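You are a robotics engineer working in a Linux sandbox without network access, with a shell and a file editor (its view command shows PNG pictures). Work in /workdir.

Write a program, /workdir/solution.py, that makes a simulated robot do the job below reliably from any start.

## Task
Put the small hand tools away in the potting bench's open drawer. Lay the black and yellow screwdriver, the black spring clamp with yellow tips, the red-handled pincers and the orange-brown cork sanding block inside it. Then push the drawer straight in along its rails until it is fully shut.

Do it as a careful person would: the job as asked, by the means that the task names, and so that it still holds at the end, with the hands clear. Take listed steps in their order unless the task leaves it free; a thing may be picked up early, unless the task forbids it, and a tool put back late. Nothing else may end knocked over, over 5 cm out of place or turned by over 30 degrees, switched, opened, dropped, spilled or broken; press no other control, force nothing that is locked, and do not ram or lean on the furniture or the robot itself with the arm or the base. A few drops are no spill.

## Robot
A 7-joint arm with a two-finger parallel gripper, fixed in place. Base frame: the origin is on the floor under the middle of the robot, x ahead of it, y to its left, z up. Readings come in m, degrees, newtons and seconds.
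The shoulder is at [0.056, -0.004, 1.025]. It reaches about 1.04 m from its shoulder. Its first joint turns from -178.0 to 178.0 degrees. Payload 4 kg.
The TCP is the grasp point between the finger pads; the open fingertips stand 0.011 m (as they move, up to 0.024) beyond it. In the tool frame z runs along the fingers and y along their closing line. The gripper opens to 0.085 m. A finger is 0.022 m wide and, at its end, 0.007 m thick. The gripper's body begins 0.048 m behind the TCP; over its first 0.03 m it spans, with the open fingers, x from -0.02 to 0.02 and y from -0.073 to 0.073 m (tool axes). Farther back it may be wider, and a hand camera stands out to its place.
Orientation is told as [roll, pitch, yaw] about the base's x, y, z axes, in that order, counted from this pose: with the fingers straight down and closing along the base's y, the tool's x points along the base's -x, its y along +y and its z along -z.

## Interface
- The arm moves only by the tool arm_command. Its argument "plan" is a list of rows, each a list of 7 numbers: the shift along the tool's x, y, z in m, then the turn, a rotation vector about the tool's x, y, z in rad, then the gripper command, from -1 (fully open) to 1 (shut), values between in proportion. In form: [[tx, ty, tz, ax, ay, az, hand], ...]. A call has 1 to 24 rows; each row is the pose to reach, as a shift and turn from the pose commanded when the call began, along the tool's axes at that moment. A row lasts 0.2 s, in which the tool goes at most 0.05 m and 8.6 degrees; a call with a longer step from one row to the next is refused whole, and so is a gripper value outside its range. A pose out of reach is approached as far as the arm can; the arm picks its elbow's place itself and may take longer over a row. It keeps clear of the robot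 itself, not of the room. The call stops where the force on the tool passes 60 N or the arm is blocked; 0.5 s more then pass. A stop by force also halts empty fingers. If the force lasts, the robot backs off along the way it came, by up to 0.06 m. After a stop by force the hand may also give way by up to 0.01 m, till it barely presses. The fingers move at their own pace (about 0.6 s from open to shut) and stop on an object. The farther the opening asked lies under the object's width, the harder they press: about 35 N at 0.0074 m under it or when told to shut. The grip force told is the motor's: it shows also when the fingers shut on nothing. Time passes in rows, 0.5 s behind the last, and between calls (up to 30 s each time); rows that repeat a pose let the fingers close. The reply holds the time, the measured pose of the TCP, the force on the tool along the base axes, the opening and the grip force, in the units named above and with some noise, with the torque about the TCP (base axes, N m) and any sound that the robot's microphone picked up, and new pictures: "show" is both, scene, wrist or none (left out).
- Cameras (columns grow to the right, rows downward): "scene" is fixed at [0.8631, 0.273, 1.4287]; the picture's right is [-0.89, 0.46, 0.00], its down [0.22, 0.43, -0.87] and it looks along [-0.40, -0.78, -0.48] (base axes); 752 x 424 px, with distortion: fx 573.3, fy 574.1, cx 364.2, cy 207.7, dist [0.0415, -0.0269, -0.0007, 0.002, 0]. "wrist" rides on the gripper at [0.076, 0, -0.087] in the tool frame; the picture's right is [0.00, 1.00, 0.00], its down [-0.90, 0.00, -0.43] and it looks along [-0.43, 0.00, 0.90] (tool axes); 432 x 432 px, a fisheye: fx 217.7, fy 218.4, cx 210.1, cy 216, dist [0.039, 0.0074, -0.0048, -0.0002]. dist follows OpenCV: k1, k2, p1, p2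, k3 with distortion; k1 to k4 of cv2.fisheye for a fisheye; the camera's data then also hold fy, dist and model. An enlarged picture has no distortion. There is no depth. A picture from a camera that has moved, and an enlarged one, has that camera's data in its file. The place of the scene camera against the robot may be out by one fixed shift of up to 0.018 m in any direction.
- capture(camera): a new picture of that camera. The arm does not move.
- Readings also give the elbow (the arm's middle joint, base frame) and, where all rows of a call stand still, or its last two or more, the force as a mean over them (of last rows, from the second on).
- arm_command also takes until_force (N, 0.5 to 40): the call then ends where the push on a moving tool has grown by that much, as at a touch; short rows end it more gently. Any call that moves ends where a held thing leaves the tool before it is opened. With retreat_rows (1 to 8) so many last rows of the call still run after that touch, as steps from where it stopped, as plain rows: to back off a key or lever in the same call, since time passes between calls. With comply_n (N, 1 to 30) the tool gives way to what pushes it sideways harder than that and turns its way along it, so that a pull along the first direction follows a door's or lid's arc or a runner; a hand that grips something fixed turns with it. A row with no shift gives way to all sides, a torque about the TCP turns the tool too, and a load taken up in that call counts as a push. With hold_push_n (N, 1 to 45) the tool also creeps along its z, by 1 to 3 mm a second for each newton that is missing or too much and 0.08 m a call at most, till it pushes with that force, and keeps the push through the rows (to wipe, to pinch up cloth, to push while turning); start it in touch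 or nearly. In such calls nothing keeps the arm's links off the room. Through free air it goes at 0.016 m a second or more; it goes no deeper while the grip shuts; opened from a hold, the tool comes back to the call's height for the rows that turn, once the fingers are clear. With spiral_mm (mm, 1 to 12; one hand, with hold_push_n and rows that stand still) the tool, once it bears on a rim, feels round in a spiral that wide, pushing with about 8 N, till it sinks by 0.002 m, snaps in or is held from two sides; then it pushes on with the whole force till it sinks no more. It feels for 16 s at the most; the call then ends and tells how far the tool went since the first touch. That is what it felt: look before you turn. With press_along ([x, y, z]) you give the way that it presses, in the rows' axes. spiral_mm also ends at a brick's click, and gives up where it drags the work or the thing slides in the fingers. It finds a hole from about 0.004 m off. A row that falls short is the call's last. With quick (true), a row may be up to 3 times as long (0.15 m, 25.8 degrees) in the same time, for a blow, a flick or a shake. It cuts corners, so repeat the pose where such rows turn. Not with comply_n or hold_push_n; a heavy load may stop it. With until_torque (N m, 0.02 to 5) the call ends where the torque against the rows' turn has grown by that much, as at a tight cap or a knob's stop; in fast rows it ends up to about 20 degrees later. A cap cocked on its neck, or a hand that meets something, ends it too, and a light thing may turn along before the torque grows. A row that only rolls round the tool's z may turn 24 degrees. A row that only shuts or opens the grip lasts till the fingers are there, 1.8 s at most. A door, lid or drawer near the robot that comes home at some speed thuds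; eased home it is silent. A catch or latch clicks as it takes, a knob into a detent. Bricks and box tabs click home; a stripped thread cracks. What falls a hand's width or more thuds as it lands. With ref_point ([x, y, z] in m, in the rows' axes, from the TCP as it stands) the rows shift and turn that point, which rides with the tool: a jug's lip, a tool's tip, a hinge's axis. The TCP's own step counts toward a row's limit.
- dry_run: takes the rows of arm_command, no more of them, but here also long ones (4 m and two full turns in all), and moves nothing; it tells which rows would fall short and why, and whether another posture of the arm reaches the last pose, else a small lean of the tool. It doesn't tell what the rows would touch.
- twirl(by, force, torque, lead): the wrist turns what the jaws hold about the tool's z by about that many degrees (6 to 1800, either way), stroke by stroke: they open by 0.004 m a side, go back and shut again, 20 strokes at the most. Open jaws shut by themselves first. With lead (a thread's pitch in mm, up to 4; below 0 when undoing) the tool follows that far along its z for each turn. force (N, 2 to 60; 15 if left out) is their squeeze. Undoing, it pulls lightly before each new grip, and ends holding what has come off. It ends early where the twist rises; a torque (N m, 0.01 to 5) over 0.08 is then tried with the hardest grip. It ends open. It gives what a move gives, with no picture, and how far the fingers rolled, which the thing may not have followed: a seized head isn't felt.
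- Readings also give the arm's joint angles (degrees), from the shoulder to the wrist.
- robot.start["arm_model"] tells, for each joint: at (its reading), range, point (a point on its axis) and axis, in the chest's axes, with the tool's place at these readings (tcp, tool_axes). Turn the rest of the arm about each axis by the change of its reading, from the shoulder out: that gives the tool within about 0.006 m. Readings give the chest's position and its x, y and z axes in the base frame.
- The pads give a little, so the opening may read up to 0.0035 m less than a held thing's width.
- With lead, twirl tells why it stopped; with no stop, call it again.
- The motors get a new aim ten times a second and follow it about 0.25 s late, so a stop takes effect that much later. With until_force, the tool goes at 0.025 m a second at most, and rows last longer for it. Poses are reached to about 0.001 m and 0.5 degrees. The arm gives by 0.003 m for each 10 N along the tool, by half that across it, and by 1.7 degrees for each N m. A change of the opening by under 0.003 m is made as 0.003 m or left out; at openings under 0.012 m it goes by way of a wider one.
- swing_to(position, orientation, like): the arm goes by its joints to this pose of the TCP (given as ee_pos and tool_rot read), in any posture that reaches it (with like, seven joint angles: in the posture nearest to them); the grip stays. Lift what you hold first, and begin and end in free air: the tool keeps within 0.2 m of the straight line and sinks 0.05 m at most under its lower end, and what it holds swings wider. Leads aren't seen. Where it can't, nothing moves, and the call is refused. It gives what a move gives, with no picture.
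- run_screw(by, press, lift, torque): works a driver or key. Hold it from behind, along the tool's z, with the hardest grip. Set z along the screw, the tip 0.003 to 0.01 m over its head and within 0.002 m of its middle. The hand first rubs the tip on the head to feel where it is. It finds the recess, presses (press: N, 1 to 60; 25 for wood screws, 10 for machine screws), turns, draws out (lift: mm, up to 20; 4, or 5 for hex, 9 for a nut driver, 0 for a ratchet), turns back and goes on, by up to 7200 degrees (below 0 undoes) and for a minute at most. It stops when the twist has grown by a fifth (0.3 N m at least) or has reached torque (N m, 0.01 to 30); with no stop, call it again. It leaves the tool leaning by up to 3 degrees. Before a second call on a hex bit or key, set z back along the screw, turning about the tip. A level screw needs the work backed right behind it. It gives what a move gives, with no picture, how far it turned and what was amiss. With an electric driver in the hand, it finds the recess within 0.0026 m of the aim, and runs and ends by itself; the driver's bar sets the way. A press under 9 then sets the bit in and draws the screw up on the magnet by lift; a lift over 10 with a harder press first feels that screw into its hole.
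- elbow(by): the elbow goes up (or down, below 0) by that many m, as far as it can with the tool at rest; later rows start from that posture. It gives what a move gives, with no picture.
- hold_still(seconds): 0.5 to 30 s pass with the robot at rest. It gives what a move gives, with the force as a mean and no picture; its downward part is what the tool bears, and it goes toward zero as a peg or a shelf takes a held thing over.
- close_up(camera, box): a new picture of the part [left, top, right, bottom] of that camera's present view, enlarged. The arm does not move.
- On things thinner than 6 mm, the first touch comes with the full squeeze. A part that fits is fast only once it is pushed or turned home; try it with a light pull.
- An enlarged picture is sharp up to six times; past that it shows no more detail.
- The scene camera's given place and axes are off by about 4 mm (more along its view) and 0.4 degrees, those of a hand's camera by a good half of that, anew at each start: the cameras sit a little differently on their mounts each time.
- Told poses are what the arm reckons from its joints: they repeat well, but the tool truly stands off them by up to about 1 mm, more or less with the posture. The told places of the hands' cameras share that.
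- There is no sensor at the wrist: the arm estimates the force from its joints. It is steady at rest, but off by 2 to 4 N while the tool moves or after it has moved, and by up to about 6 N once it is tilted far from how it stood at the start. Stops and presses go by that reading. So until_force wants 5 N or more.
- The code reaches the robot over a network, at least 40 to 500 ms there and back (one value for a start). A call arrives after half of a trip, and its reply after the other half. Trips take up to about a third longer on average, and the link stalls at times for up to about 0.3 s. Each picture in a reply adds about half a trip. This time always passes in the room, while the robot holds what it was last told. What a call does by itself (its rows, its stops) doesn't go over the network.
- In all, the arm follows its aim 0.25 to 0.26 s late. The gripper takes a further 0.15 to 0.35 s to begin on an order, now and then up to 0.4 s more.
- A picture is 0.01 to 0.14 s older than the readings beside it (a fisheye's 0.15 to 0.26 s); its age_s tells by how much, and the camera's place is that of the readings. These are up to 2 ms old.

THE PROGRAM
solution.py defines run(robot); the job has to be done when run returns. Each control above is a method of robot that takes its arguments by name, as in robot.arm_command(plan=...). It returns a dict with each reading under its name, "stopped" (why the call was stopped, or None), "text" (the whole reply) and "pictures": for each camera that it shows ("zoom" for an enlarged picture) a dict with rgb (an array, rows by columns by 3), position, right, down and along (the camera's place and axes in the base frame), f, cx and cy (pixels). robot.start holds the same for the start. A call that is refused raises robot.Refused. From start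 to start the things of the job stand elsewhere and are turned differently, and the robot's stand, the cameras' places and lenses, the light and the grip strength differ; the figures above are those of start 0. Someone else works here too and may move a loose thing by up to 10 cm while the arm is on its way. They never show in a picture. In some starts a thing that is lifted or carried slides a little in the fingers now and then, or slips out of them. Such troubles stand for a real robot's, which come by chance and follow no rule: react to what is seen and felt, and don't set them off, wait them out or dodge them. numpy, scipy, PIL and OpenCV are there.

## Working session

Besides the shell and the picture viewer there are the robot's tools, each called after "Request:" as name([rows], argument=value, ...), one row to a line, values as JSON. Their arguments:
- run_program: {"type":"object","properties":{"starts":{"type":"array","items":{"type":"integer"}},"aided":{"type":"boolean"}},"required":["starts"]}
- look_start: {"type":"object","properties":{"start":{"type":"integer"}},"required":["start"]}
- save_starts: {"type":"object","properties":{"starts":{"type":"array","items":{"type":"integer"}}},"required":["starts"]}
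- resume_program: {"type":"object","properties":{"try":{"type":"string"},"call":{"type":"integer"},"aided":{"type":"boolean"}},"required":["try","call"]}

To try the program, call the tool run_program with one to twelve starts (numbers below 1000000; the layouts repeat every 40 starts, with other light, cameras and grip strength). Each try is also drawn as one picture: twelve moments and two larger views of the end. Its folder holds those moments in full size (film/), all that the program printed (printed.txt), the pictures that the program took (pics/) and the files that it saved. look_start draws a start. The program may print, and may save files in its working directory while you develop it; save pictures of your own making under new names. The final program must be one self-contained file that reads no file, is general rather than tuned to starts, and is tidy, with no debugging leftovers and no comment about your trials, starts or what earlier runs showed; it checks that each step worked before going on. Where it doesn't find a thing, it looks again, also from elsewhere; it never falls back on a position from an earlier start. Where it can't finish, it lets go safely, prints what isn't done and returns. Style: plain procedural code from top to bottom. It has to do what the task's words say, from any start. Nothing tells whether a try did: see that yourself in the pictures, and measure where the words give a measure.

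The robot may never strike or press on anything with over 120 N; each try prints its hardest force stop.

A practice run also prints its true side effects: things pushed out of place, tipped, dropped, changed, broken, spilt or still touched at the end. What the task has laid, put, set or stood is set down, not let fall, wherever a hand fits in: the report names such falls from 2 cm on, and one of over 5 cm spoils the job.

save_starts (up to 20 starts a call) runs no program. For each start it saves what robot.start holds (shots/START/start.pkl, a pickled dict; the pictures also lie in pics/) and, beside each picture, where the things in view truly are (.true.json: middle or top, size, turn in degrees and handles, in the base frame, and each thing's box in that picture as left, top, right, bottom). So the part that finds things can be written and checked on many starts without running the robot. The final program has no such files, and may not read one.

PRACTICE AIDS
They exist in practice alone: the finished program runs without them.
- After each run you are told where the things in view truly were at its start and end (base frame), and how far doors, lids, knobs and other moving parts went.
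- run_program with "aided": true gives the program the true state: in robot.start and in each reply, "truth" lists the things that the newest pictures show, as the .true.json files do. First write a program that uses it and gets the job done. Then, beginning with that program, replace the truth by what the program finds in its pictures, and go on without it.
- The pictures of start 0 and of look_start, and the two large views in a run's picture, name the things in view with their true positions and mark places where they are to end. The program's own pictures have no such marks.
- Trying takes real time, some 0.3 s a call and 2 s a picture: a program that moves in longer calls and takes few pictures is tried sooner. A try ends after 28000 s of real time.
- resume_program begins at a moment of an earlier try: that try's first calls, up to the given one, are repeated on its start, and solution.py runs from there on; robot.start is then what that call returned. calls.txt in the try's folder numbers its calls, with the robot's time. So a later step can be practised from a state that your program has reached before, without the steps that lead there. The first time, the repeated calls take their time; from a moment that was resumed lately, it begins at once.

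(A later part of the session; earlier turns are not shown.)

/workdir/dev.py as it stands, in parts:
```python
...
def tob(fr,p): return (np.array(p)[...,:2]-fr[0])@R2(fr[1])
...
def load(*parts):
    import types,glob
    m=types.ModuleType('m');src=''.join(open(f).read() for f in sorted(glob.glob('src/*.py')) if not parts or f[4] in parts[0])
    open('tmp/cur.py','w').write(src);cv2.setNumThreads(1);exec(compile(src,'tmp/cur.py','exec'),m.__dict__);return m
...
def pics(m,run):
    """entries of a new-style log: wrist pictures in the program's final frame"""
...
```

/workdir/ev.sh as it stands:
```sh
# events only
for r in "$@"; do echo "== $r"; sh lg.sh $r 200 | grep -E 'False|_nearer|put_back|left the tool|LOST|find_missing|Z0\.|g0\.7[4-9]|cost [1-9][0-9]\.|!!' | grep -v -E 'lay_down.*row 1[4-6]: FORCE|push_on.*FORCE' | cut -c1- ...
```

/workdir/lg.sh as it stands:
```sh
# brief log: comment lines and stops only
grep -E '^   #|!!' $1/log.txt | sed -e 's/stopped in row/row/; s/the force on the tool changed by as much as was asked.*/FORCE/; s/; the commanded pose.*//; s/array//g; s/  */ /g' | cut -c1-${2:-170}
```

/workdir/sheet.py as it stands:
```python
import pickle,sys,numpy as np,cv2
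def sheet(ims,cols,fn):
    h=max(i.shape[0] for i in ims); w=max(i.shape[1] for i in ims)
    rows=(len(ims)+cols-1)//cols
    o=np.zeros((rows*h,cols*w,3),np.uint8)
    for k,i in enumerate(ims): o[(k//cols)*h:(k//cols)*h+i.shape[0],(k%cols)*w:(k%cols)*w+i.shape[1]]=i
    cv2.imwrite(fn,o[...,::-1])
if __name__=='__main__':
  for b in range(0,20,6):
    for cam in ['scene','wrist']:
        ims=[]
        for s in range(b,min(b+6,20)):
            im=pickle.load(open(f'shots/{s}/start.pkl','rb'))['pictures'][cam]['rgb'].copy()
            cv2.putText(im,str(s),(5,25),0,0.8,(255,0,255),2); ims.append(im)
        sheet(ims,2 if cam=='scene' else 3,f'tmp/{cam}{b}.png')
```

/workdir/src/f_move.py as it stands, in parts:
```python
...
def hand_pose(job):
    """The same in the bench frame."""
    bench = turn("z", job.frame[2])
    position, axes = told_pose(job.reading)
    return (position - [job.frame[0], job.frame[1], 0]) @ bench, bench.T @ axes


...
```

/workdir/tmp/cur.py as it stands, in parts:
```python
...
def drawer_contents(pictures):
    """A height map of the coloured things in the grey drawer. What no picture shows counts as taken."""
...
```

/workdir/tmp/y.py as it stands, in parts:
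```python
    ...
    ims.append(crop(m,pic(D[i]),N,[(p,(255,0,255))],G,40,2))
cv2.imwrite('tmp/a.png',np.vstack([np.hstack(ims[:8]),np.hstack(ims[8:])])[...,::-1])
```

Request:
run_program(starts=[16,17,18,21,22,24,25,27], aided=true)

```text
start 16: the program ran to its end; ended at 463 s after 151 calls; force stops 0; side effects: none; picture: runs/022_start16/film.png
truly, at the start (base frame, m): cross-head screwdriver middle [0.817, 0.116, 0.893], turned 176.0 degrees; left potting bench drawer inside top [0.662, 0.079, 0.727], turned -90.0 degrees; spring clamp middle [0.778, 0.0, 0.892], turned -107.0 degrees; pincers middle [0.757, -0.28, 0.887], turned 25.0 degrees; sanding block middle [0.731, 0.218, 0.895], turned -94.0 degrees; left potting bench drawer middle [0.565, 0.079, 0.759], slid to 0.3 (shut 0.0, open 0.385); masking tape middle [0.554, -0.091, 0.739], turned -90.0 degrees; pincers handle middle [0.758, -0.297, 0.887], turned to 0.0 degrees (shut 0.0, open 35.0)
truly, at the end (base frame, m): left potting bench drawer middle [0.865, 0.079, 0.759], slid to 0.0 (shut 0.0, open 0.385); vice screw bar middle [0.608, 0.37, 0.926], turned to 0.0 degrees (shut 0.0, open 200.0); vice jaw middle [0.683, 0.37, 0.95], slid to 0.0 (shut 0.0, open 0.08)
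truly, parts that move: left potting bench drawer slides from 0 (shut) to 385 (open) mm: 300 at the start, -0 to 300 on the way, 0 at the end; pincers handle turns from 0 (shut) to 35 (open) degrees: 0 at the start, 0 to 0.1 on the way, 0.1 at the end; vice screw bar turns from 0 (shut) to 200 (open) degrees: 0 at the start, 0 to 0 on the way, 0 at the end; vice jaw slides from 0 (shut) to 80 (open) mm: 0 at the start, 0 to 0 on the way, 0 at the end; right potting bench drawer slides from 0 (shut) to 385 (open) mm: 0 at the start, 0 to 0 on the way, 0 at the end
The screwdriver slipped out of the fingers.
The screwdriver slipped out of the fingers.
The spring clamp slipped out of the fingers.
The four tools are in the drawer and it is shut.

start 17: the program ran to its end; ended at 335 s after 103 calls; force stops 0; side effects: none; picture: runs/022_start17/film.png
truly, at the start (base frame, m): cross-head screwdriver middle [0.566, 0.495, 0.893], turned 45.0 degrees; left potting bench drawer inside top [0.483, 0.383, 0.727], turned -45.0 degrees; spring clamp middle [0.655, 0.412, 0.892], turned -11.0 degrees; pincers middle [0.735, 0.241, 0.887], turned -153.0 degrees; sanding block middle [0.501, 0.594, 0.895], turned 70.0 degrees; left potting bench drawer middle [0.414, 0.314, 0.759], slid to 0.3 (shut 0.0, open 0.385); vice screw bar middle [0.239, 0.55, 0.926], turned to 0.0 degrees (shut 0.0, open 200.0); vice jaw middle [0.292, 0.603, 0.95], slid to 0.0 (shut 0.0, open 0.08); folding rule middle [0.308, 0.377, 0.744], turned -45.0 degrees
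truly, at the end (base frame, m): left potting bench drawer middle [0.626, 0.526, 0.759], slid to 0.0 (shut 0.0, open 0.385); vice screw bar middle [0.239, 0.55, 0.926], turned to 0.0 degrees (shut 0.0, open 200.0); vice jaw middle [0.292, 0.603, 0.95], slid to 0.0 (shut 0.0, open 0.08)
truly, parts that move: left potting bench drawer slides from 0 (shut) to 385 (open) mm: 300 at the start, -0 to 300 on the way, 0 at the end; vice screw bar turns from 0 (shut) to 200 (open) degrees: 0 at the start, 0 to 0 on the way, 0 at the end; vice jaw slides from 0 (shut) to 80 (open) mm: 0 at the start, 0 to 0 on the way, 0 at the end; pincers handle turns from 0 (shut) to 35 (open) degrees: 0 at the start, 0 to 0 on the way, -0 at the end; right potting bench drawer slides from 0 (shut) to 385 (open) mm: 0 at the start, 0 to 0 on the way, 0 at the end
The four tools are in the drawer and it is shut.

start 18: the program ran to its end; ended at 339 s after 110 calls; force stops 0; side effects: none; picture: runs/022_start18/film.png
truly, at the start (base frame, m): cross-head screwdriver middle [0.838, 0.06, 0.893], turned -179.0 degrees; left potting bench drawer inside top [0.662, 0.079, 0.727], turned -90.0 degrees; spring clamp middle [0.887, -0.103, 0.892], turned 62.0 degrees; pincers middle [0.739, -0.176, 0.887], turned 47.0 degrees; sanding block middle [0.887, 0.239, 0.895], turned 52.0 degrees; left potting bench drawer middle [0.565, 0.079, 0.759], slid to 0.3 (shut 0.0, open 0.385); pincers handle middle [0.746, -0.19, 0.887], turned to 0.0 degrees (shut 0.0, open 35.0)
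truly, at the end (base frame, m): left potting bench drawer middle [0.865, 0.079, 0.759], slid to 0.0 (shut 0.0, open 0.385); vice screw bar middle [0.608, 0.37, 0.926], turned to 0.0 degrees (shut 0.0, open 200.0); vice jaw middle [0.683, 0.37, 0.95], slid to 0.0 (shut 0.0, open 0.08)
truly, parts that move: left potting bench drawer slides from 0 (shut) to 385 (open) mm: 300 at the start, -0 to 300 on the way, 0 at the end; pincers handle turns from 0 (shut) to 35 (open) degrees: 0 at the start, 0 to 0 on the way, -0 at the end; vice screw bar turns from 0 (shut) to 200 (open) degrees: 0 at the start, 0 to 0 on the way, 0 at the end; vice jaw slides from 0 (shut) to 80 (open) mm: 0 at the start, 0 to 0 on the way, 0 at the end; right potting bench drawer slides from 0 (shut) to 385 (open) mm: 0 at the start, 0 to 0 on the way, 0 at the end
The four tools are in the drawer and it is shut.

start 21: the program ran to its end; ended at 514 s after 139 calls; force stops 0; side effects: none; picture: runs/022_start21/film.png
truly, at the start (base frame, m): cross-head screwdriver middle [0.593, 0.527, 0.893], turned -126.0 degrees; left potting bench drawer inside top [0.483, 0.382, 0.727], turned -45.0 degrees; spring clamp middle [0.625, 0.421, 0.892], turned -159.0 degrees; pincers middle [0.783, 0.202, 0.887], turned -164.0 degrees; sanding block middle [0.547, 0.626, 0.895], turned -59.0 degrees; left potting bench drawer middle [0.414, 0.314, 0.759], slid to 0.3 (shut 0.0, open 0.385); vice screw bar middle [0.239, 0.55, 0.926], turned to 0.0 degrees (shut 0.0, open 200.0); masking tape middle [0.527, 0.186, 0.739], turned -45.0 degrees; folding rule middle [0.308, 0.377, 0.744], turned -45.0 degrees; vice jaw middle [0.292, 0.603, 0.95], slid to 0.0 (shut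 0.0, open 0.08); pencil middle [0.371, 0.412, 0.731], turned -45.0 degrees; pincers handle middle [0.784, 0.218, 0.887], turned to 0.0 degrees (shut 0.0, open 35.0)
truly, at the end (base frame, m): left potting bench drawer middle [0.627, 0.526, 0.759], slid to 0.0 (shut 0.0, open 0.385); vice screw bar middle [0.239, 0.55, 0.926], turned to 0.0 degrees (shut 0.0, open 200.0); vice jaw middle [0.292, 0.603, 0.95], slid to 0.0 (shut 0.0, open 0.08)
truly, parts that move: left potting bench drawer slides from 0 (shut) to 385 (open) mm: 300 at the start, -0 to 300 on the way, 0 at the end; vice screw bar turns from 0 (shut) to 200 (open) degrees: 0 at the start, 0 to 0 on the way, 0 at the end; vice jaw slides from 0 (shut) to 80 (open) mm: 0 at the start, 0 to 0 on the way, 0 at the end; pincers handle turns from 0 (shut) to 35 (open) degrees: 0 at the start, 0 to 0 on the way, 0 at the end; right potting bench drawer slides from 0 (shut) to 385 (open) mm: 0 at the start, 0 to 0 on the way, 0 at the end
The four tools are in the drawer and it is shut.

start 22: the program ran to its end; ended at 447 s after 146 calls; force stops 0; side effects: none; picture: runs/022_start22/film.png
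truly, at the start (base frame, m): cross-head screwdriver middle [0.615, 0.506, 0.893], turned -108.0 degrees; left potting bench drawer inside top [0.483, 0.382, 0.727], turned -45.0 degrees; spring clamp middle [0.711, 0.425, 0.892], turned -130.0 degrees; pincers middle [0.78, 0.21, 0.887], turned -149.0 degrees; sanding block middle [0.504, 0.628, 0.895], turned 111.0 degrees; left potting bench drawer middle [0.414, 0.314, 0.759], slid to 0.3 (shut 0.0, open 0.385); vice screw bar middle [0.239, 0.55, 0.926], turned to 0.0 degrees (shut 0.0, open 200.0); vice jaw middle [0.292, 0.603, 0.95], slid to 0.0 (shut 0.0, open 0.08); folding rule middle [0.308, 0.377, 0.744], turned -45.0 degrees; pencil middle [0.371, 0.412, 0.731], turned -45.0 degrees
truly, at the end (base frame, m): left potting bench drawer middle [0.627, 0.526, 0.759], slid to 0.0 (shut 0.0, open 0.385); vice screw bar middle [0.239, 0.55, 0.926], turned to 0.0 degrees (shut 0.0, open 200.0); vice jaw middle [0.292, 0.603, 0.95], slid to 0.0 (shut 0.0, open 0.08)
truly, parts that move: left potting bench drawer slides from 0 (shut) to 385 (open) mm: 300 at the start, -0 to 300 on the way, 0 at the end; vice screw bar turns from 0 (shut) to 200 (open) degrees: 0 at the start, 0 to 0 on the way, 0 at the end; vice jaw slides from 0 (shut) to 80 (open) mm: 0 at the start, 0 to 0 on the way, 0 at the end; pincers handle turns from 0 (shut) to 35 (open) degrees: -0 at the start, -0 to -0 on the way, -0 at the end
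The screwdriver slipped out of the fingers.
The screwdriver slipped out of the fingers.
The four tools are in the drawer and it is shut.

start 24: the program ran to its end; ended at 355 s after 127 calls; force stops 0; side effects: none; picture: runs/022_start24/film.png
truly, at the start (base frame, m): cross-head screwdriver middle [0.851, -0.089, 0.893], turned -80.0 degrees; left potting bench drawer inside top [0.612, -0.171, 0.727], turned -90.0 degrees; spring clamp middle [0.772, -0.366, 0.892], turned 87.0 degrees; pincers middle [0.7, -0.547, 0.887], turned 16.0 degrees; sanding block middle [0.736, -0.067, 0.895], turned 152.0 degrees; left potting bench drawer middle [0.515, -0.171, 0.759], slid to 0.3 (shut 0.0, open 0.385); vice screw bar middle [0.558, 0.12, 0.926], turned to 0.0 degrees (shut 0.0, open 200.0); vice jaw middle [0.633, 0.12, 0.95], slid to 0.0 (shut 0.0, open 0.08)
truly, at the end (base frame, m): left potting bench drawer middle [0.815, -0.171, 0.759], slid to 0.0 (shut 0.0, open 0.385); vice screw bar middle [0.558, 0.12, 0.926], turned to 0.0 degrees (shut 0.0, open 200.0); vice jaw middle [0.633, 0.12, 0.95], slid to 0.0 (shut 0.0, open 0.08)
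truly, parts that move: left potting bench drawer slides from 0 (shut) to 385 (open) mm: 300 at the start, -0 to 300 on the way, 0 at the end; vice screw bar turns from 0 (shut) to 200 (open) degrees: 0 at the start, 0 to 0 on the way, 0 at the end; vice jaw slides from 0 (shut) to 80 (open) mm: 0 at the start, 0 to 0 on the way, 0 at the end; pincers handle turns from 0 (shut) to 35 (open) degrees: 0 at the start, 0 to 2.2 on the way, 2.2 at the end; right potting bench drawer slides from 0 (shut) to 385 (open) mm: 0 at the start, 0 to 0 on the way, 0 at the end
The four tools are in the drawer and it is shut.

start 25: the program ran to its end; ended at 305 s after 101 calls; force stops 0; side effects: none; picture: runs/022_start25/film.png
truly, at the start (base frame, m): cross-head screwdriver middle [0.795, 0.082, 0.893], turned 157.0 degrees; left potting bench drawer inside top [0.612, 0.029, 0.727], turned -90.0 degrees; spring clamp middle [0.696, -0.04, 0.892], turned 153.0 degrees; pincers middle [0.72, -0.217, 0.887], turned -126.0 degrees; sanding block middle [0.734, 0.194, 0.895], turned 0.0 degrees; left potting bench drawer middle [0.515, 0.029, 0.759], slid to 0.3 (shut 0.0, open 0.385)
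truly, at the end (base frame, m): left potting bench drawer middle [0.815, 0.029, 0.759], slid to 0.0 (shut 0.0, open 0.385); vice screw bar middle [0.558, 0.32, 0.926], turned to 0.0 degrees (shut 0.0, open 200.0); vice jaw middle [0.633, 0.32, 0.95], slid to 0.0 (shut 0.0, open 0.08)
truly, parts that move: left potting bench drawer slides from 0 (shut) to 385 (open) mm: 300 at the start, -0 to 300 on the way, 0 at the end; pincers handle turns from 0 (shut) to 35 (open) degrees: 0 at the start, 0 to 0 on the way, 0 at the end; vice screw bar turns from 0 (shut) to 200 (open) degrees: 0 at the start, 0 to 0 on the way, 0 at the end; vice jaw slides from 0 (shut) to 80 (open) mm: 0 at the start, 0 to 0 on the way, 0 at the end
The four tools are in the drawer and it is shut.

start 27: the program ran to its end; ended at 308 s after 103 calls; force stops 0; side effects: none; picture: runs/022_start27/film.png
truly, at the start (base frame, m): cross-head screwdriver middle [0.894, 0.264, 0.893], turned 68.0 degrees; left potting bench drawer inside top [0.662, 0.129, 0.727], turned -90.0 degrees; spring clamp middle [0.747, 0.001, 0.892], turned -9.0 degrees; pincers middle [0.749, -0.106, 0.887], turned -20.0 degrees; sanding block middle [0.75, 0.196, 0.895], turned -154.0 degrees; left potting bench drawer middle [0.565, 0.129, 0.759], slid to 0.3 (shut 0.0, open 0.385)
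truly, at the end (base frame, m): left potting bench drawer middle [0.865, 0.129, 0.759], slid to 0.0 (shut 0.0, open 0.385); vice screw bar middle [0.608, 0.42, 0.926], turned to 0.0 degrees (shut 0.0, open 200.0); vice jaw middle [0.683, 0.42, 0.95], slid to 0.0 (shut 0.0, open 0.08)
truly, parts that move: left potting bench drawer slides from 0 (shut) to 385 (open) mm: 300 at the start, -0 to 300 on the way, 0 at the end; pincers handle turns from 0 (shut) to 35 (open) degrees: 0 at the start, 0 to 0 on the way, -0 at the end; vice screw bar turns from 0 (shut) to 200 (open) degrees: 0 at the start, 0 to 0 on the way, 0 at the end; vice jaw slides from 0 (shut) to 80 (open) mm: 0 at the start, 0 to 0 on the way, 0 at the end
The four tools are in the drawer and it is shut.
```

```bash
cd /workdir; sh ev.sh runs/022*
```

```text
== runs/022_start16
17 72.5 straight<pick_up:screwdriver<stow:screwdriver [-31.7 201. 955.8] F [0.3, 0.0, 0.2] w 0.0 16.0 [ 14 56 8 41 2 55 -17] !! row 5: the held thing left the tool
 # pick_up screwdriver False
30 113.3 travel<lay_down:screwdriver<stow:screwdriver [ 33.9 -9.7 963.2] F [-0.7, 0.0, -0.9] w 0.0 15.0 [ 14 25 9 99 4 26 -17] !! row 8: the held thing left the tool
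 # lay_down screwdriver False
 # follow_tools LOST
 # find_missing [spri [ 73. 98. 342.6] T 0.73/1.00 err[-1.6 0.1 -0.2]] [pinc [364. 100.3 114.6] T 0.84/1.00 err[ 2.5 0.4 -0.2]] [sand [-136.3 71.5 -3.3] T 0.88/0.98 err[1. 0. 0.9]] [scre [ 3
67 230.6 straight<pick_up:spring clamp<stow:spring clamp [104.5 88. 959.5] F [-0.9, 0.6, 1.3] w 0.0 16.0 [-18 60 -33 32 9 87 75] !! row 5: the held thing left the tool
 # pick_up spring clamp False
127 390.0 straight<lay_down:sanding block<stow:sanding block [ -38.4 -130.8 790.6] F [-2.2, 0.1, 2.2] w 0.0619 21.9 [ -1 46 -3 93 -24 50 -33] !! row 7: FORCE
 # lay_down sanding block False
 # choose_berth sanding block (([ -27., -123., -140.]), 'g0.727 slide 0.000 cost 12.8 grip 1.0', ([ 0. , -20.001, -27. , 0. , 22. ]), ([25., 1.]))
== runs/022_start17
 # choose_berth pincers (([ -3., -48., 140.]), 'g0.727 slide 0.036 cost 12.2 grip 2.2', ([180.013, 6. , -10. , 0. , 22. ]), ([10., 3.]))
 # follow_tools [pinc [ -0.5 -45.8 137.4] D 0.82/1.00 err[ 5.3 2.6 -0.8] Z0.738 tilt8]
== runs/022_start18
 # rake_nearer spring clamp None cost 2.4 want [167.5 139.8 136.2] got [170.5 153.4 136.7]
 # follow_tools [spri [-128.3 -40.7 -151.1] D 0.56/1.00 err[-0.6 -1.4 -0.2] Z0.745 tilt5]
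== runs/022_start21
 # pick_up screwdriver False
 # pick_up screwdriver False
 # choose_berth screwdriver (([ 36., 6., 150.]), 'g0.727 slide 0.063 cost 11.2 grip 8.3', ([180.013, 30.002, -91. , -20.001, 22. ]), ([42., 9.]))
 # pick_up screwdriver False
 # pick_up screwdriver False
 # choose_berth screwdriver (([ 6., -159., -170.]), 'g0.727 slide 0.000 cost 12.0 grip 9.6', ([180.013, 20.001, -64. , 0. , 12. ]), ([ 24., -19.]))
 # pick_up screwdriver False
 # choose_berth spring clamp (([-132., -15., -80.]), 'g0.727 slide 0.072 cost 10.7 grip 5.8', ([180.013, 30.002, 15. , -4. , 12. ]), ([-9., 29.]))
 # drag_nearer pincers [180.013 6. 58. 0. 22. ] cost 3.1 want [167. 70.2 181.6] got [163.7 71.6 181.3]
 # rake_nearer sanding block None cost 1.1 want [-129.4 110.1 166.3] got [-135.4 104.3 167.1]
 # follow_tools [sand [-28.5 -36.7 90. ] D 0.84/1.00 err[ 1. -0.8 -0.1] Z0.747 tilt6]
 # choose_berth screwdriver (([249., -81., -90.]), 'g0.727 slide 0.009 cost 12.3 grip 2.8', ([180.013, 40.003, -91. , 0. , 22. ]), ([10., 40.]))
== runs/022_start22
17 69.5 straight<pick_up:screwdriver<stow:screwdriver [-20.6 223.1 954.8] F [-0.7, -0.8, 0.2] w 0.0 33.8 [ 40 60 -15 31 14 68 26] !! row 5: the held thing left the tool
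 # pick_up screwdriver False
28 112.2 straight<pick_up:screwdriver<stow:screwdriver [-25.7 222.7 965.8] F [0.8, 0.2, 1.7] w 0.0 33.6 [ 42 60 -13 29 14 70 21] !! row 5: the held thing left the tool
 # follow_tools LOST
 # pick_up screwdriver False
 # pick_up spring clamp False
 # drag_nearer pincers [180.013 6. 58. 0. 22. ] cost 3.4 want [158.3 75.9 196.4] got [156.9 75.9 196. ]
 # pick_up pincers False
 # choose_berth pincers (([-102., -39., -160.]), 'g0.727 slide 0.027 cost 12.2 grip 2.6', ([180.013, 6. , -10. , 0. , 22. ]), ([ 3., 10.]))
 # follow_tools [pinc [-101. -32.6 -161.8] D 0.76/1.00 err[ 1.4 -1.9 0.1] Z0.739 tilt3]
== runs/022_start24
 # rake_nearer spring clamp None cost 1.6 want [166.6 101. 190.7] got [179.1 118.7 194.9]
 # rake_nearer pincers None cost 2.8 want [254.3 128.1 90.9] got [260.6 124.6 86.6]
 # choose_berth pincers (([ 9., -27., 30.]), 'g0.727 slide 0.045 cost 12.7 grip 0.9', ([ 0. , 30.002, -10. , 0. , 22. ]), ([18., 29.]))
 # follow_tools [pinc [ 11.1 -25.2 32.2] D 0.68/1.00 err[5.3 0.6 1.2] Z0.738 tilt9]
== runs/022_start25
 # choose_berth sanding block (([-159., -30., 50.]), 'g0.727 slide 0.063 cost 11.2 grip 3.3', ([ 0. , 6. , -12. , 10.001, 22. ]), ([-16., 21.]))
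 # follow_tools [sand [-160.7 -25.5 50. ] D 0.88/1.00 err[1.3 2.3 0.3] Z0.747 tilt5]
== runs/022_start27
 # follow_tools [spri [-149.8 -22.7 -119.5] D 0.57/0.99 err[ 0.5 -1.2 -0.5] Z0.744 tilt4]
```

```bash
cd /workdir && f(){ sed 's/  */ /g; s/array//g; s/sanding block/blk/g; s/spring clamp/clamp/g; s/screwdriver/sd/g; s/stopped in row/row/; s/the force on the tool changed.*/FORCE/' | cut -c1-$1; }; sed -n '10,52p' runs/022_start21/log.txt | f 190; echo; grep -A3 -B8 "^127 " runs/022_start16/log.txt | f 170; grep "choose_berth sand" runs/022_start16/log.txt | f 170; grep "# find_missing" runs/022_start16/log.txt | f 400 | cut -c 190-
```

```text
 # survey [scre [-25.8 182.6 277.8] T 0.84/1.00 err[-0.2 -3. -1.2]] [spri [ 54.6 139.5 245.3] T 0.71/1.00 err[ 0.1 -0.6 -0.7]] [pinc [336.1 87.6 241.6] T 0.80/1.00 err[2.6 0.3 0.6]] [sand [-
 # choose_berth sd (([ 36., 6., 150.]), 'g0.727 slide 0.063 cost 9.6 grip 6.6', ([180.013, 30.002, -91. , -20.001, 22. ]), ([42., 9.]))
11 57.8 travel<reach_round:sd<take_hold:sd [ -14.5 243.3 1015.2] F [-3.9, -0.6, 1.5] w 0.0851 0.1 [ 32 62 -15 22 -13 73 12]
 # follow_tools [scre [-23.5 184.8 278.8] T 0.85/0.91 err[-2. -0.3 -0.3]]
13 63.9 straight<reach_round:sd<take_hold:sd [-12.6 266.1 955.4] F [-1.8, -1.4, 2.9] w 0.05 0.1 [ 33 69 -15 16 -13 72 15]
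 # follow_tools [scre [-40.9 304.1 98.9] T 0.71/0.87 err[-122.6 1.3 179.9]]
 # pick_up sd False
15 67.5 straight<rise_clear<stow_tools [-13.2 263.5 968.7] F [-2.0, -0.8, 3.3] w 0.05 0.0 [ 33 69 -15 14 -13 74 14]
 # choose_berth sd (([168., -12., 10.]), 'g0.727 slide 0.027 cost 9.6 grip 7.5', ([ 0. , 20.001, -91. , 10.001, 22. ]), ([17., 24.]))
16 86.1 travel<reach_round:sd<take_hold:sd [ -17. 199.4 1017.8] F [-0.2, 0.5, 1.6] w 0.0851 0.0 [38 62 -9 13 -6 88 11]
 # follow_tools [scre [-23.3 183.9 -81. ] T 0.85/0.98 err[-1.1 -0.2 -0. ]]
 # pick_up sd False
 # choose_berth sd (([ 36., 6., 150.]), 'g0.727 slide 0.063 cost 11.2 grip 8.3', ([180.013, 30.002, -91. , -20.001, 22. ]), ([42., 9.]))
18 109.7 travel<reach_round:sd<take_hold:sd [ -13.3 244.8 1014.9] F [-3.3, 1.1, -0.9] w 0.0851 0.0 [ 32 64 -15 16 -13 76 13]
 # follow_tools [scre [-23. 184.9 -80.8] T 0.85/0.91 err[-2.1 0.2 0.2]]
20 116.0 straight<reach_round:sd<take_hold:sd [-12.9 265.2 955. ] F [-0.7, -1.5, 1.6] w 0.05 0.1 [ 33 70 -15 15 -13 73 15]
 # follow_tools [scre [-41. 304.1 98.9] T 0.71/0.88 err[-122.7 1.1 179.9]]
 # pick_up sd False
22 119.6 straight<rise_clear<stow_tools [-12.8 262.1 968.2] F [-1.3, -0.3, 1.4] w 0.05 0.1 [ 33 69 -15 14 -13 74 14]
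 # choose_berth sd (([ 6., -156., -170.]), 'g0.727 slide 0.000 cost 9.4 grip 8.1', ([ 0. , 30.002, -78. , 10.001, 12. ]), ([-28., -14.]))
23 140.6 travel<reach_round:sd<take_hold:sd [ -17.2 211.3 1013.7] F [-0.6, 0.4, 2.6] w 0.0851 0.0 [ 34 51 -11 42 -8 61 14]
 # follow_tools [scre [-23.4 183.7 278.8] T 0.88/0.94 err[-0.9 -0.4 -0.2]]
 # pick_up sd False
 # choose_berth sd (([ 6., -159., -170.]), 'g0.727 slide 0.000 cost 12.0 grip 9.6', ([180.013, 20.001, -64. , 0. , 12. ]), ([ 24., -19.]))
25 166.1 travel<reach_round:sd<take_hold:sd [ -29.1 211.5 1014.1] F [-3.3, -0.2, 1.7] w 0.0851 0.1 [43 62 -4 12 0 86 9]
 # follow_tools [scre [-24.7 184.7 278.4] T 0.85/0.97 err[-2.1 -1.5 -0.6]]
 # pick_up sd False
 # choose_berth clamp (([-132., -15., -80.]), 'g0.727 slide 0.072 cost 10.7 grip 5.8', ([180.013, 30.002, 15. , -4. , 12. ]), ([-9., 29.]))
27 193.1 travel<reach_round:clamp<take_hold:clamp [ 35.7 90.6 1010.6] F [-1.5, -1.9, 1.9] w 0.0851 0.1 [ 48 30 9 80 4 40 -25]
 # follow_tools [spri [ 53.8 140.1 245.9] T 0.65/1.00 err[-0.3 -1.5 -0.2]]
29 201.3 straight<reach_round:clamp<take_hold:clamp [ 44. 109.4 946.4] F [-1.8, -1.6, 2.3] w 0.0684 0.1 [ 47 37 8 82 4 33 -25]
 # follow_tools [spri [ 54.4 140.4 245.9] T 0.63/0.97 err[-0.7 -1.1 -0.1]]
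31 207.3 straight<reach_round:clamp<take_hold:clamp [ 42.3 111.6 906. ] F [-0.8, 1.6, 3.3] w 0.0684 0.0 [ 47 40 8 84 4 27 -26]
32 209.3 set_opening<take_hold:clamp<pick_up:clamp [ 42.2 111.5 906.5] F [-0.8, 1.7, 3.3] w 0.0562 30.8 [ 47 40 8 84 4 27 -26]
33 211.1 straight<pick_up:clamp<stow:clamp [ 41.9 110.5 961.8] F [-0.6, 0.4, 0.9] w 0.0562 31.5 [ 47 36 8 80 4 35 -25]
 # pick_up clamp True
 # held clamp [20. 22. 27.] tilt 1
35 214.6 travel<lay_down:clamp<stow:clamp [-125.4 -118.8 950.5] F [-1.3, 0.4, 1.4] w 0.0562 30.2 [ 43 12 -14 123 0 15 -2]
 # held clamp [21. 22. 26.] tilt 1
37 221.9 straight<lay_down:clamp<stow:clamp [-125.3 -118.3 797.3] F [-1.3, 0.8, 2.3] w 0.0562 30.3 [ 51 35 -5 133 2 -18 -3]
38 225.6 straight<lay_down:clamp<stow:clamp [-124.9 -46.6 797.1] F [-1.2, 0.0, 1.8] w 0.0562 30.8 [ 48 38 -7 120 4 -8 -3]
 # held clamp [21. 22. 27.] tilt 1
40 230.3 straight<lay_down:clamp<stow:clamp [-125.1 -45.2 756.7] F [-0.8, 0.9, 4.0] w 0.0562 30.9 [ 49 44 -6 121 4 -15 -2] !! row 16: FORCE

120 377.1 straight<pick_up:blk<stow:blk [-143.3 71.9 960.7] F [-0.4, -0.2, 1.7] w 0.0619 21.2 [ 12 59 9 29 -28 88 -101]
 # pick_up blk True
 # held blk [10. -0. 8.] tilt 0
122 380.0 travel<lay_down:blk<stow:blk [ -38.1 -131.6 954.2] F [-1.1, -0.6, 0.2] w 0.0619 21.5 [ 0 32 -2 84 -21 72 -42]
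 # held blk [10. -0. 7.] tilt 8
124 386.9 straight<lay_down:blk<stow:blk [ -38.7 -131.6 801.1] F [-3.4, 0.3, 2.0] w 0.0619 21.8 [ -1 45 -3 93 -24 51 -33]
125 387.8 straight<lay_down:blk<stow:blk [ -38.7 -131.6 801.3] F [-3.4, 0.3, 2.0] w 0.0619 21.7 [ -1 45 -3 94 -24 51 -33]
 # held blk [10. -1. 8.] tilt 8
127 390.0 straight<lay_down:blk<stow:blk [ -38.4 -130.8 790.6] F [-2.2, 0.1, 2.2] w 0.0619 21.9 [ -1 46 -3 93 -24 50 -33] !! row 7: FORCE
128 391.1 straight<lay_down:blk<stow:blk [ -39.1 -132.2 801.1] F [-0.5, -0.3, -0.5] w 0.0619 21.7 [ -1 45 -3 94 -24 51 -33]
129 391.9 straight<lay_down:blk<stow:blk [ -37.7 -132.3 801. ] F [-1.0, 0.9, -0.7] w 0.0619 22.1 [ -1 45 -3 94 -24 51 -33]
 # lay_down blk False
 # choose_berth blk (([ -30., -123., 40.]), 'g0.727 slide 0.000 cost 5.7 grip 1.1', ([ 0. , -20.001, -27. , 0. , 22. ]), ([-20., -7.]))
 # choose_berth blk (([ -27., -123., -140.]), 'g0.727 slide 0.000 cost 12.8 grip 1.0', ([ 0. , -20.001, -27. , 0. , 22. ]), ([25., 1.]))
32.5 -87.1 32.5] D 0.81/1.00 err[-3.3 1.9 0.6]]
```

```bash
cd /workdir && f(){ sed 's/  */ /g; s/array//g; s/sanding block/blk/g; s/spring clamp/clamp/g; s/screwdriver/sd/g; s/stopped in row/row/; s/the force on the tool changed.*/FORCE/' | cut -c1-$1; }; sed -n '10,64p' runs/022_start22/log.txt | grep -v -E 'rise_clear' | f 170; grep -B9 "pick_up pincers False" runs/022_start22/log.txt | f 170
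```

```text
 # survey [scre [ 4.2 184.6 296.8] T 0.80/1.00 err[-3. -0. -0.2]] [spri [108.9 193.1 275.6] T 0.68/1.00 err[-2.3 -0.2 0.6]] [pinc [327.6 90.8 256.4] T 0.80/1.00 err[-0.3 
 # choose_berth sd (([ 6., -156., -170.]), 'g0.727 slide 0.000 cost 2.6 grip 1.5', ([180.013, 20.001, -64. , 10.001, 22. ]), ([ 24., -17.]))
11 54.3 travel<reach_round:sd<take_hold:sd [ -19.8 207.8 1017.7] F [0.6, -1.4, 0.8] w 0.0853 0.1 [ 41 57 -16 26 14 76 26]
 # follow_tools [scre [ 3.7 185.3 297. ] T 0.84/0.96 err[-3.8 -0.2 0. ]]
13 60.7 straight<reach_round:sd<take_hold:sd [-26.7 219.9 951.5] F [-0.4, 0.2, 2.3] w 0.05 0.1 [ 41 59 -15 33 14 67 25]
 # follow_tools [scre [ 4.1 185.4 297.3] T 0.83/0.91 err[-3.7 0.2 0.3]]
15 66.1 straight<reach_round:sd<take_hold:sd [-20.3 223.1 910.9] F [-0.3, -1.3, 1.5] w 0.0505 0.0 [ 40 60 -15 37 14 61 25]
16 68.0 set_opening<take_hold:sd<pick_up:sd [-20.3 223.3 911.2] F [-0.8, -1.0, 2.3] w 0.0284 42.3 [ 40 60 -15 37 14 61 25]
17 69.5 straight<pick_up:sd<stow:sd [-20.6 223.1 954.8] F [-0.7, -0.8, 0.2] w 0.0 33.8 [ 40 60 -15 31 14 68 26] !! row 5: the held thing left the tool; the commanded pose
18 71.1 is_holding:sd<pick_up:sd<stow:sd [-20.6 223.1 954.8] F [-0.7, -0.7, 0.2] w 0.0 33.7 [ 40 60 -15 31 14 68 26]
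20 73.9 travel<look_again:sd<pick_up:sd [ -20.6 201.1 1025.5] F [-0.6, -0.3, 0.6] w 0.0853 0.1 [ 40 55 -16 28 13 75 26]
 # follow_tools [scre [ -3.8 181.8 293. ] T 0.84/0.97 err[-2.4 -0.7 0. ]]
 # pick_up sd False
 # choose_berth sd (([ 6., -156., -170.]), 'g0.727 slide 0.000 cost 2.5 grip 1.4', ([180.013, 20.001, -64. , 10.001, 22. ]), ([ 24., -17.]))
22 97.3 travel<reach_round:sd<take_hold:sd [ -25. 207.4 1018.5] F [0.3, -1.4, 1.8] w 0.0853 0.1 [ 42 56 -14 26 14 76 22]
 # follow_tools [scre [ -3.5 182.2 293. ] T 0.82/0.96 err[-2.7 -0.2 -0.1]]
24 104.0 straight<reach_round:sd<take_hold:sd [-31.1 220.1 951.8] F [0.1, 0.1, 1.4] w 0.0505 0.0 [ 42 59 -13 33 14 67 20]
 # follow_tools [scre [ -4.3 182.5 293.5] T 0.83/0.91 err[-3.3 -0.9 0.4]]
26 109.3 straight<reach_round:sd<take_hold:sd [-24.6 222.9 911.2] F [0.0, 0.1, 1.1] w 0.0505 0.2 [ 41 60 -13 37 14 61 20]
27 110.5 set_opening<take_hold:sd<pick_up:sd [-25.6 223.3 911.3] F [-0.1, 0.3, 1.3] w 0.0281 41.7 [ 41 60 -13 37 14 61 20]
28 112.2 straight<pick_up:sd<stow:sd [-25.7 222.7 965.8] F [0.8, 0.2, 1.7] w 0.0 33.6 [ 42 60 -13 29 14 70 21] !! row 5: the held thing left the tool; the commanded pose 
29 113.8 is_holding:sd<pick_up:sd<stow:sd [-25.6 222.7 965.8] F [0.7, 0.3, 1.8] w 0.0 33.4 [ 42 60 -13 29 14 70 21]
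30 115.3 travel<look_again:sd<pick_up:sd [ -26.5 200.4 1021.8] F [0.1, 0.6, 1.3] w 0.0853 0.1 [ 42 54 -14 30 13 74 21]
 # follow_tools LOST
 # pick_up sd False
32 120.5 travel<look_from<find_missing:sd [ -69.4 29.5 1099.8] F [0.1, -0.7, 0.1] w 0.0853 0.1 [ 41 18 -12 83 8 48 -8]
34 123.7 travel<look_from<find_missing:sd [ 320.2 0. 1100.1] F [-1.1, -0.2, 1.2] w 0.0853 0.0 [ 4 29 -8 67 -8 55 22]
 # choose_berth sd (([ 6., -156., -170.]), 'g0.727 slide 0.000 cost 5.0 grip 3.9', ([180.013, 30.002, -91. , 10.001, 22. ]), ([ 34., -14.]))
36 146.9 travel<reach_round:sd<take_hold:sd [ 39.5 263.4 1015.8] F [-0.4, -1.2, 1.3] w 0.0853 0.1 [39 60 -6 23 7 66 16]
 # follow_tools [scre [ 59. 212.8 280.9] T 0.69/0.92 err[-4.4 1.2 0.9]]
38 153.3 straight<reach_round:sd<take_hold:sd [ 34.8 282.8 952. ] F [-0.9, 0.9, 1.8] w 0.0505 0.0 [40 64 -6 25 7 60 16]
 # follow_tools [scre [ 60.6 213.2 282.8] T 0.52/0.72 err[-4.6 2.8 2.8]]
40 158.1 straight<reach_round:sd<take_hold:sd [ 41.6 283.7 911.3] F [-1.0, -0.5, 1.6] w 0.0505 0.0 [38 65 -7 31 7 53 18]
41 159.8 set_opening<take_hold:sd<pick_up:sd [ 41.6 283.7 911.7] F [-1.0, -0.5, 1.9] w 0.0275 42.0 [38 65 -7 31 7 53 18]
42 161.4 straight<pick_up:sd<stow:sd [ 41. 283.4 965.7] F [-1.3, 0.4, 0.8] w 0.0275 41.1 [39 64 -7 22 6 63 19]
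 # pick_up sd True
 # held sd [-76. -2. -23.] tilt 1
44 165.3 travel<lay_down:sd<stow:sd [ 77. -136.5 957.7] F [0.2, 0.5, 0.2] w 0.0275 41.6 [ 69 37 28 87 18 75 -80]
 # held sd [-77. -2. -22.] tilt 11
46 172.2 straight<lay_down:sd<stow:sd [ 77. -136.1 804.4] F [0.1, 0.8, 0.1] w 0.0275 42.0 [ 68 51 26 94 15 56 -88]
47 173.0 straight<lay_down:sd<stow:sd [ 76.9 -135.9 804.8] F [0.0, 0.7, 0.3] w 0.0275 41.4 [ 68 51 26 94 15 56 -88]
 # held sd [-77. -3. -23.] tilt 11
49 176.9 straight<lay_down:sd<stow:sd [ 77.4 -135.9 758.7] F [0.9, 0.6, 3.2] w 0.0275 41.5 [ 67 56 25 94 14 52 -89]
50 178.2 set_opening<let_go:sd<lay_down:sd [ 77.6 -136. 758.4] F [0.4, 1.3, 2.0] w 0.0343 0.0 [ 67 56 25 94 14 52 -89]
51 179.3 straight<let_go:sd<lay_down:sd [ 75.3 -125.7 783.6] F [-0.1, 0.9, 0.3] w 0.0343 0.0 [ 67 54 26 92 14 55 -88]
 # lay_down sd True
53 184.2 travel<look_from<stow:sd [ 200.3 -129.9 1060.2] F [-1.3, 0.3, 0.4] w 0.0848 0.1 [13 12 -1 94 -7 55 21]
55 186.8 travel<look_from<stow:sd [-120.1 -210.5 1060. ] F [-0.2, -0.6, 0.8] w 0.0848 0.2 [ 35 -4 -24 111 1 53 -8]
 # follow_tools [scre [ 1.6 -152.8 -172. ] D 0.72/1.00 err[-0. -4. -1.]]
 # choose_berth clamp (([ 51., -45., -110.]), 'g0.727 slide 0.045 cost 1.1 grip 0.4', ([180.013, 20.001, 15. , 0. , 22. ]), ([ 7., 19.]))
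57 206.0 travel<reach_round:clamp<take_hold:clamp [ 114.1 148.8 1011.3] F [-1.3, -0.3, 1.4] w 0.0848 0.1 [ 26 50 -15 41 6 71 16]
 # follow_tools [spri [110.7 193.1 267.9] T 0.70/1.00 err[-1.8 -0.7 -0.2]]
 # pick_up clamp False
90 297.2 straight<rise_clear<look_again:pincers [ 91.1 56.2 970. ] F [-0.8, 0.3, -0.3] w 0.0448 0.0 [ 40 47 9 49 -1 82 -63]
91 298.8 travel<look_again:pincers<drag_nearer:pincers [ 86.2 54.7 1028.9] F [-0.4, -0.2, 1.0] w 0.0848 0.1 [ 40 47 9 39 -1 92 -63]
 # follow_tools [pinc [156.9 75.9 196. ] T 0.85/1.00 err[ 0.6 2. -0.1]]
 # drag_nearer pincers [180.013 6. 58. 0. 22. ] cost 3.4 want [158.3 75.9 196.4] got [156.9 75.9 196. ]
 # choose_berth pincers (([-102., -42., -160.]), 'g0.727 slide 0.027 cost 9.6 grip 0.1', ([180.013, 0. , -10. , 0. , 22. ]), ([-3., 8.]))
93 305.3 travel<reach_round:pincers<take_hold:pincers [ 155.7 73.6 1009.4] F [0.9, 1.4, 0.5] w 0.0848 0.2 [ 30 60 6 15 -6 105 -57]
 # follow_tools [pinc [157.3 75.9 196.2] T 0.87/1.00 err[0.3 2. 0.2]]
95 311.1 straight<reach_round:pincers<take_hold:pincers [156.2 76.1 928.5] F [-0.2, 0.3, 0.3] w 0.0675 0.1 [ 30 58 6 35 -6 88 -56]
 # follow_tools [pinc [222.3 97.3 202.1] T 0.86/1.00 err[1.8 2.7 0.1]]
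 # pick_up pincers False
```

```bash
cd /workdir && f(){ sed 's/  */ /g; s/array//g; s/sanding block/blk/g; s/spring clamp/clamp/g; s/screwdriver/sd/g; s/stopped in row/row/; s/the force on the tool changed.*/FORCE/' | cut -c1-$1; }; grep -A14 "^130 " runs/022_start16/log.txt | f 150; python3 - <<'E'
from dev import *
m=load()
P=[p for p in pics(m,'022_start16') if 'look_from' in p.who]
ims=[]
k=0
while k<len(P)-1:
    pos=m.hand_pose(P[k].job)[0];pos2=m.hand_pose(P[k+1].job)[0]
    if abs(pos[2]-1.06)<0.01 and abs(pos2[2]-1.06)<0.01:
        q=[P[k].get(),P[k+1].get()];h=m.drawer_contents(q)
        im=np.repeat(np.clip((h-0.72)*5000,0,255).astype(np.uint8)[70:182,68:292][::-1,:,None],3,2)
        t=P[k+1].e['truth']['folding rule'];print(P[k].n,tob(P[k].fr,t['centre']),t['yaw'],t['tilt'])
        ims.append(np.vstack([q[0]['rgb'][40:300],q[1]['rgb'][40:300],cv2.resize(im,(432,216))]));k+=2
    else: k+=1
cv2.imwrite('tmp/a.png',np.hstack([ims[0]]+ims[-3:])[...,::-1])
E
```

```text
130 393.9 straight<rise_clear<stow:blk [ -37.6 -133.3 970. ] F [-0.3, 0.7, 0.0] w 0.0619 21.7 [ 0 31 -1 83 -21 74 -42]
 # choose_berth blk (([ -27., -123., -140.]), 'g0.727 slide 0.000 cost 12.8 grip 1.0', ([ 0. , -20.001, -27. , 0. , 22. ]), ([25., 1.]))
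131 399.8 travel<lay_down:blk<stow:blk [ -23.1 -117.3 958.8] F [-1.0, 0.9, 0.1] w 0.0619 21.6 [ 9 36 -24 79 31 80 69]
132 401.2 travel<lay_down:blk<stow:blk [ -20.4 -114.5 958.1] F [-0.9, 1.7, -0.3] w 0.0619 21.8 [ 11 39 -27 78 38 84 88]
 # held blk [11. 0. 7.] tilt 16
134 408.1 straight<lay_down:blk<stow:blk [ -20.1 -114.1 804.1] F [-2.1, 0.2, 1.5] w 0.0619 21.9 [ 12 51 -24 87 45 67 76]
135 409.0 straight<lay_down:blk<stow:blk [ -20.1 -114. 804.4] F [-2.2, 0.2, 1.4] w 0.0619 20.8 [ 12 51 -24 87 45 67 76]
 # held blk [11. -1. 8.] tilt 16
137 412.8 straight<lay_down:blk<stow:blk [ -19.9 -114. 768.5] F [-0.1, 1.5, 1.0] w 0.0619 22.2 [ 13 54 -22 88 47 63 74] !! row 15: FORCE
138 414.0 set_opening<let_go:blk<lay_down:blk [ -20. -113.8 768.7] F [-0.2, 1.5, 1.6] w 0.0693 0.1 [ 13 54 -22 88 47 63 74]
139 415.5 straight<let_go:blk<lay_down:blk [ -25.6 -107.7 799.9] F [-1.8, -0.4, 1.5] w 0.0693 0.0 [ 13 52 -24 85 45 67 77]
 # lay_down blk True
140 417.4 straight<rise_clear<stow:blk [ -25.8 -108.2 970.7] F [-0.5, 1.7, 1.3] w 0.0693 0.1 [ 11 39 -27 75 38 86 89]
141 421.9 travel<look_from<stow:blk [-120.4 -210.2 1060.4] F [0.2, 1.2, 2.5] w 0.0853 0.0 [ 18 6 -15 102 10 54 -23]
143 424.8 travel<look_from<stow:blk [ 200.2 -130. 1060.4] F [-0.9, 1.2, 2.0] w 0.0853 0.1 [-12 11 6 96 -6 54 13]
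4 [-0.11885763 -0.12549984] -90.0 0
33 [-0.12795279 -0.15847374] -103.0 0
58 [-0.12795279 -0.15847374] -103.0 0
90 [-0.12795279 -0.15847374] -103.0 0
111 [-0.12795279 -0.15847374] -103.0 0
142 [-0.13097586 -0.16646505] -104.0 0
```

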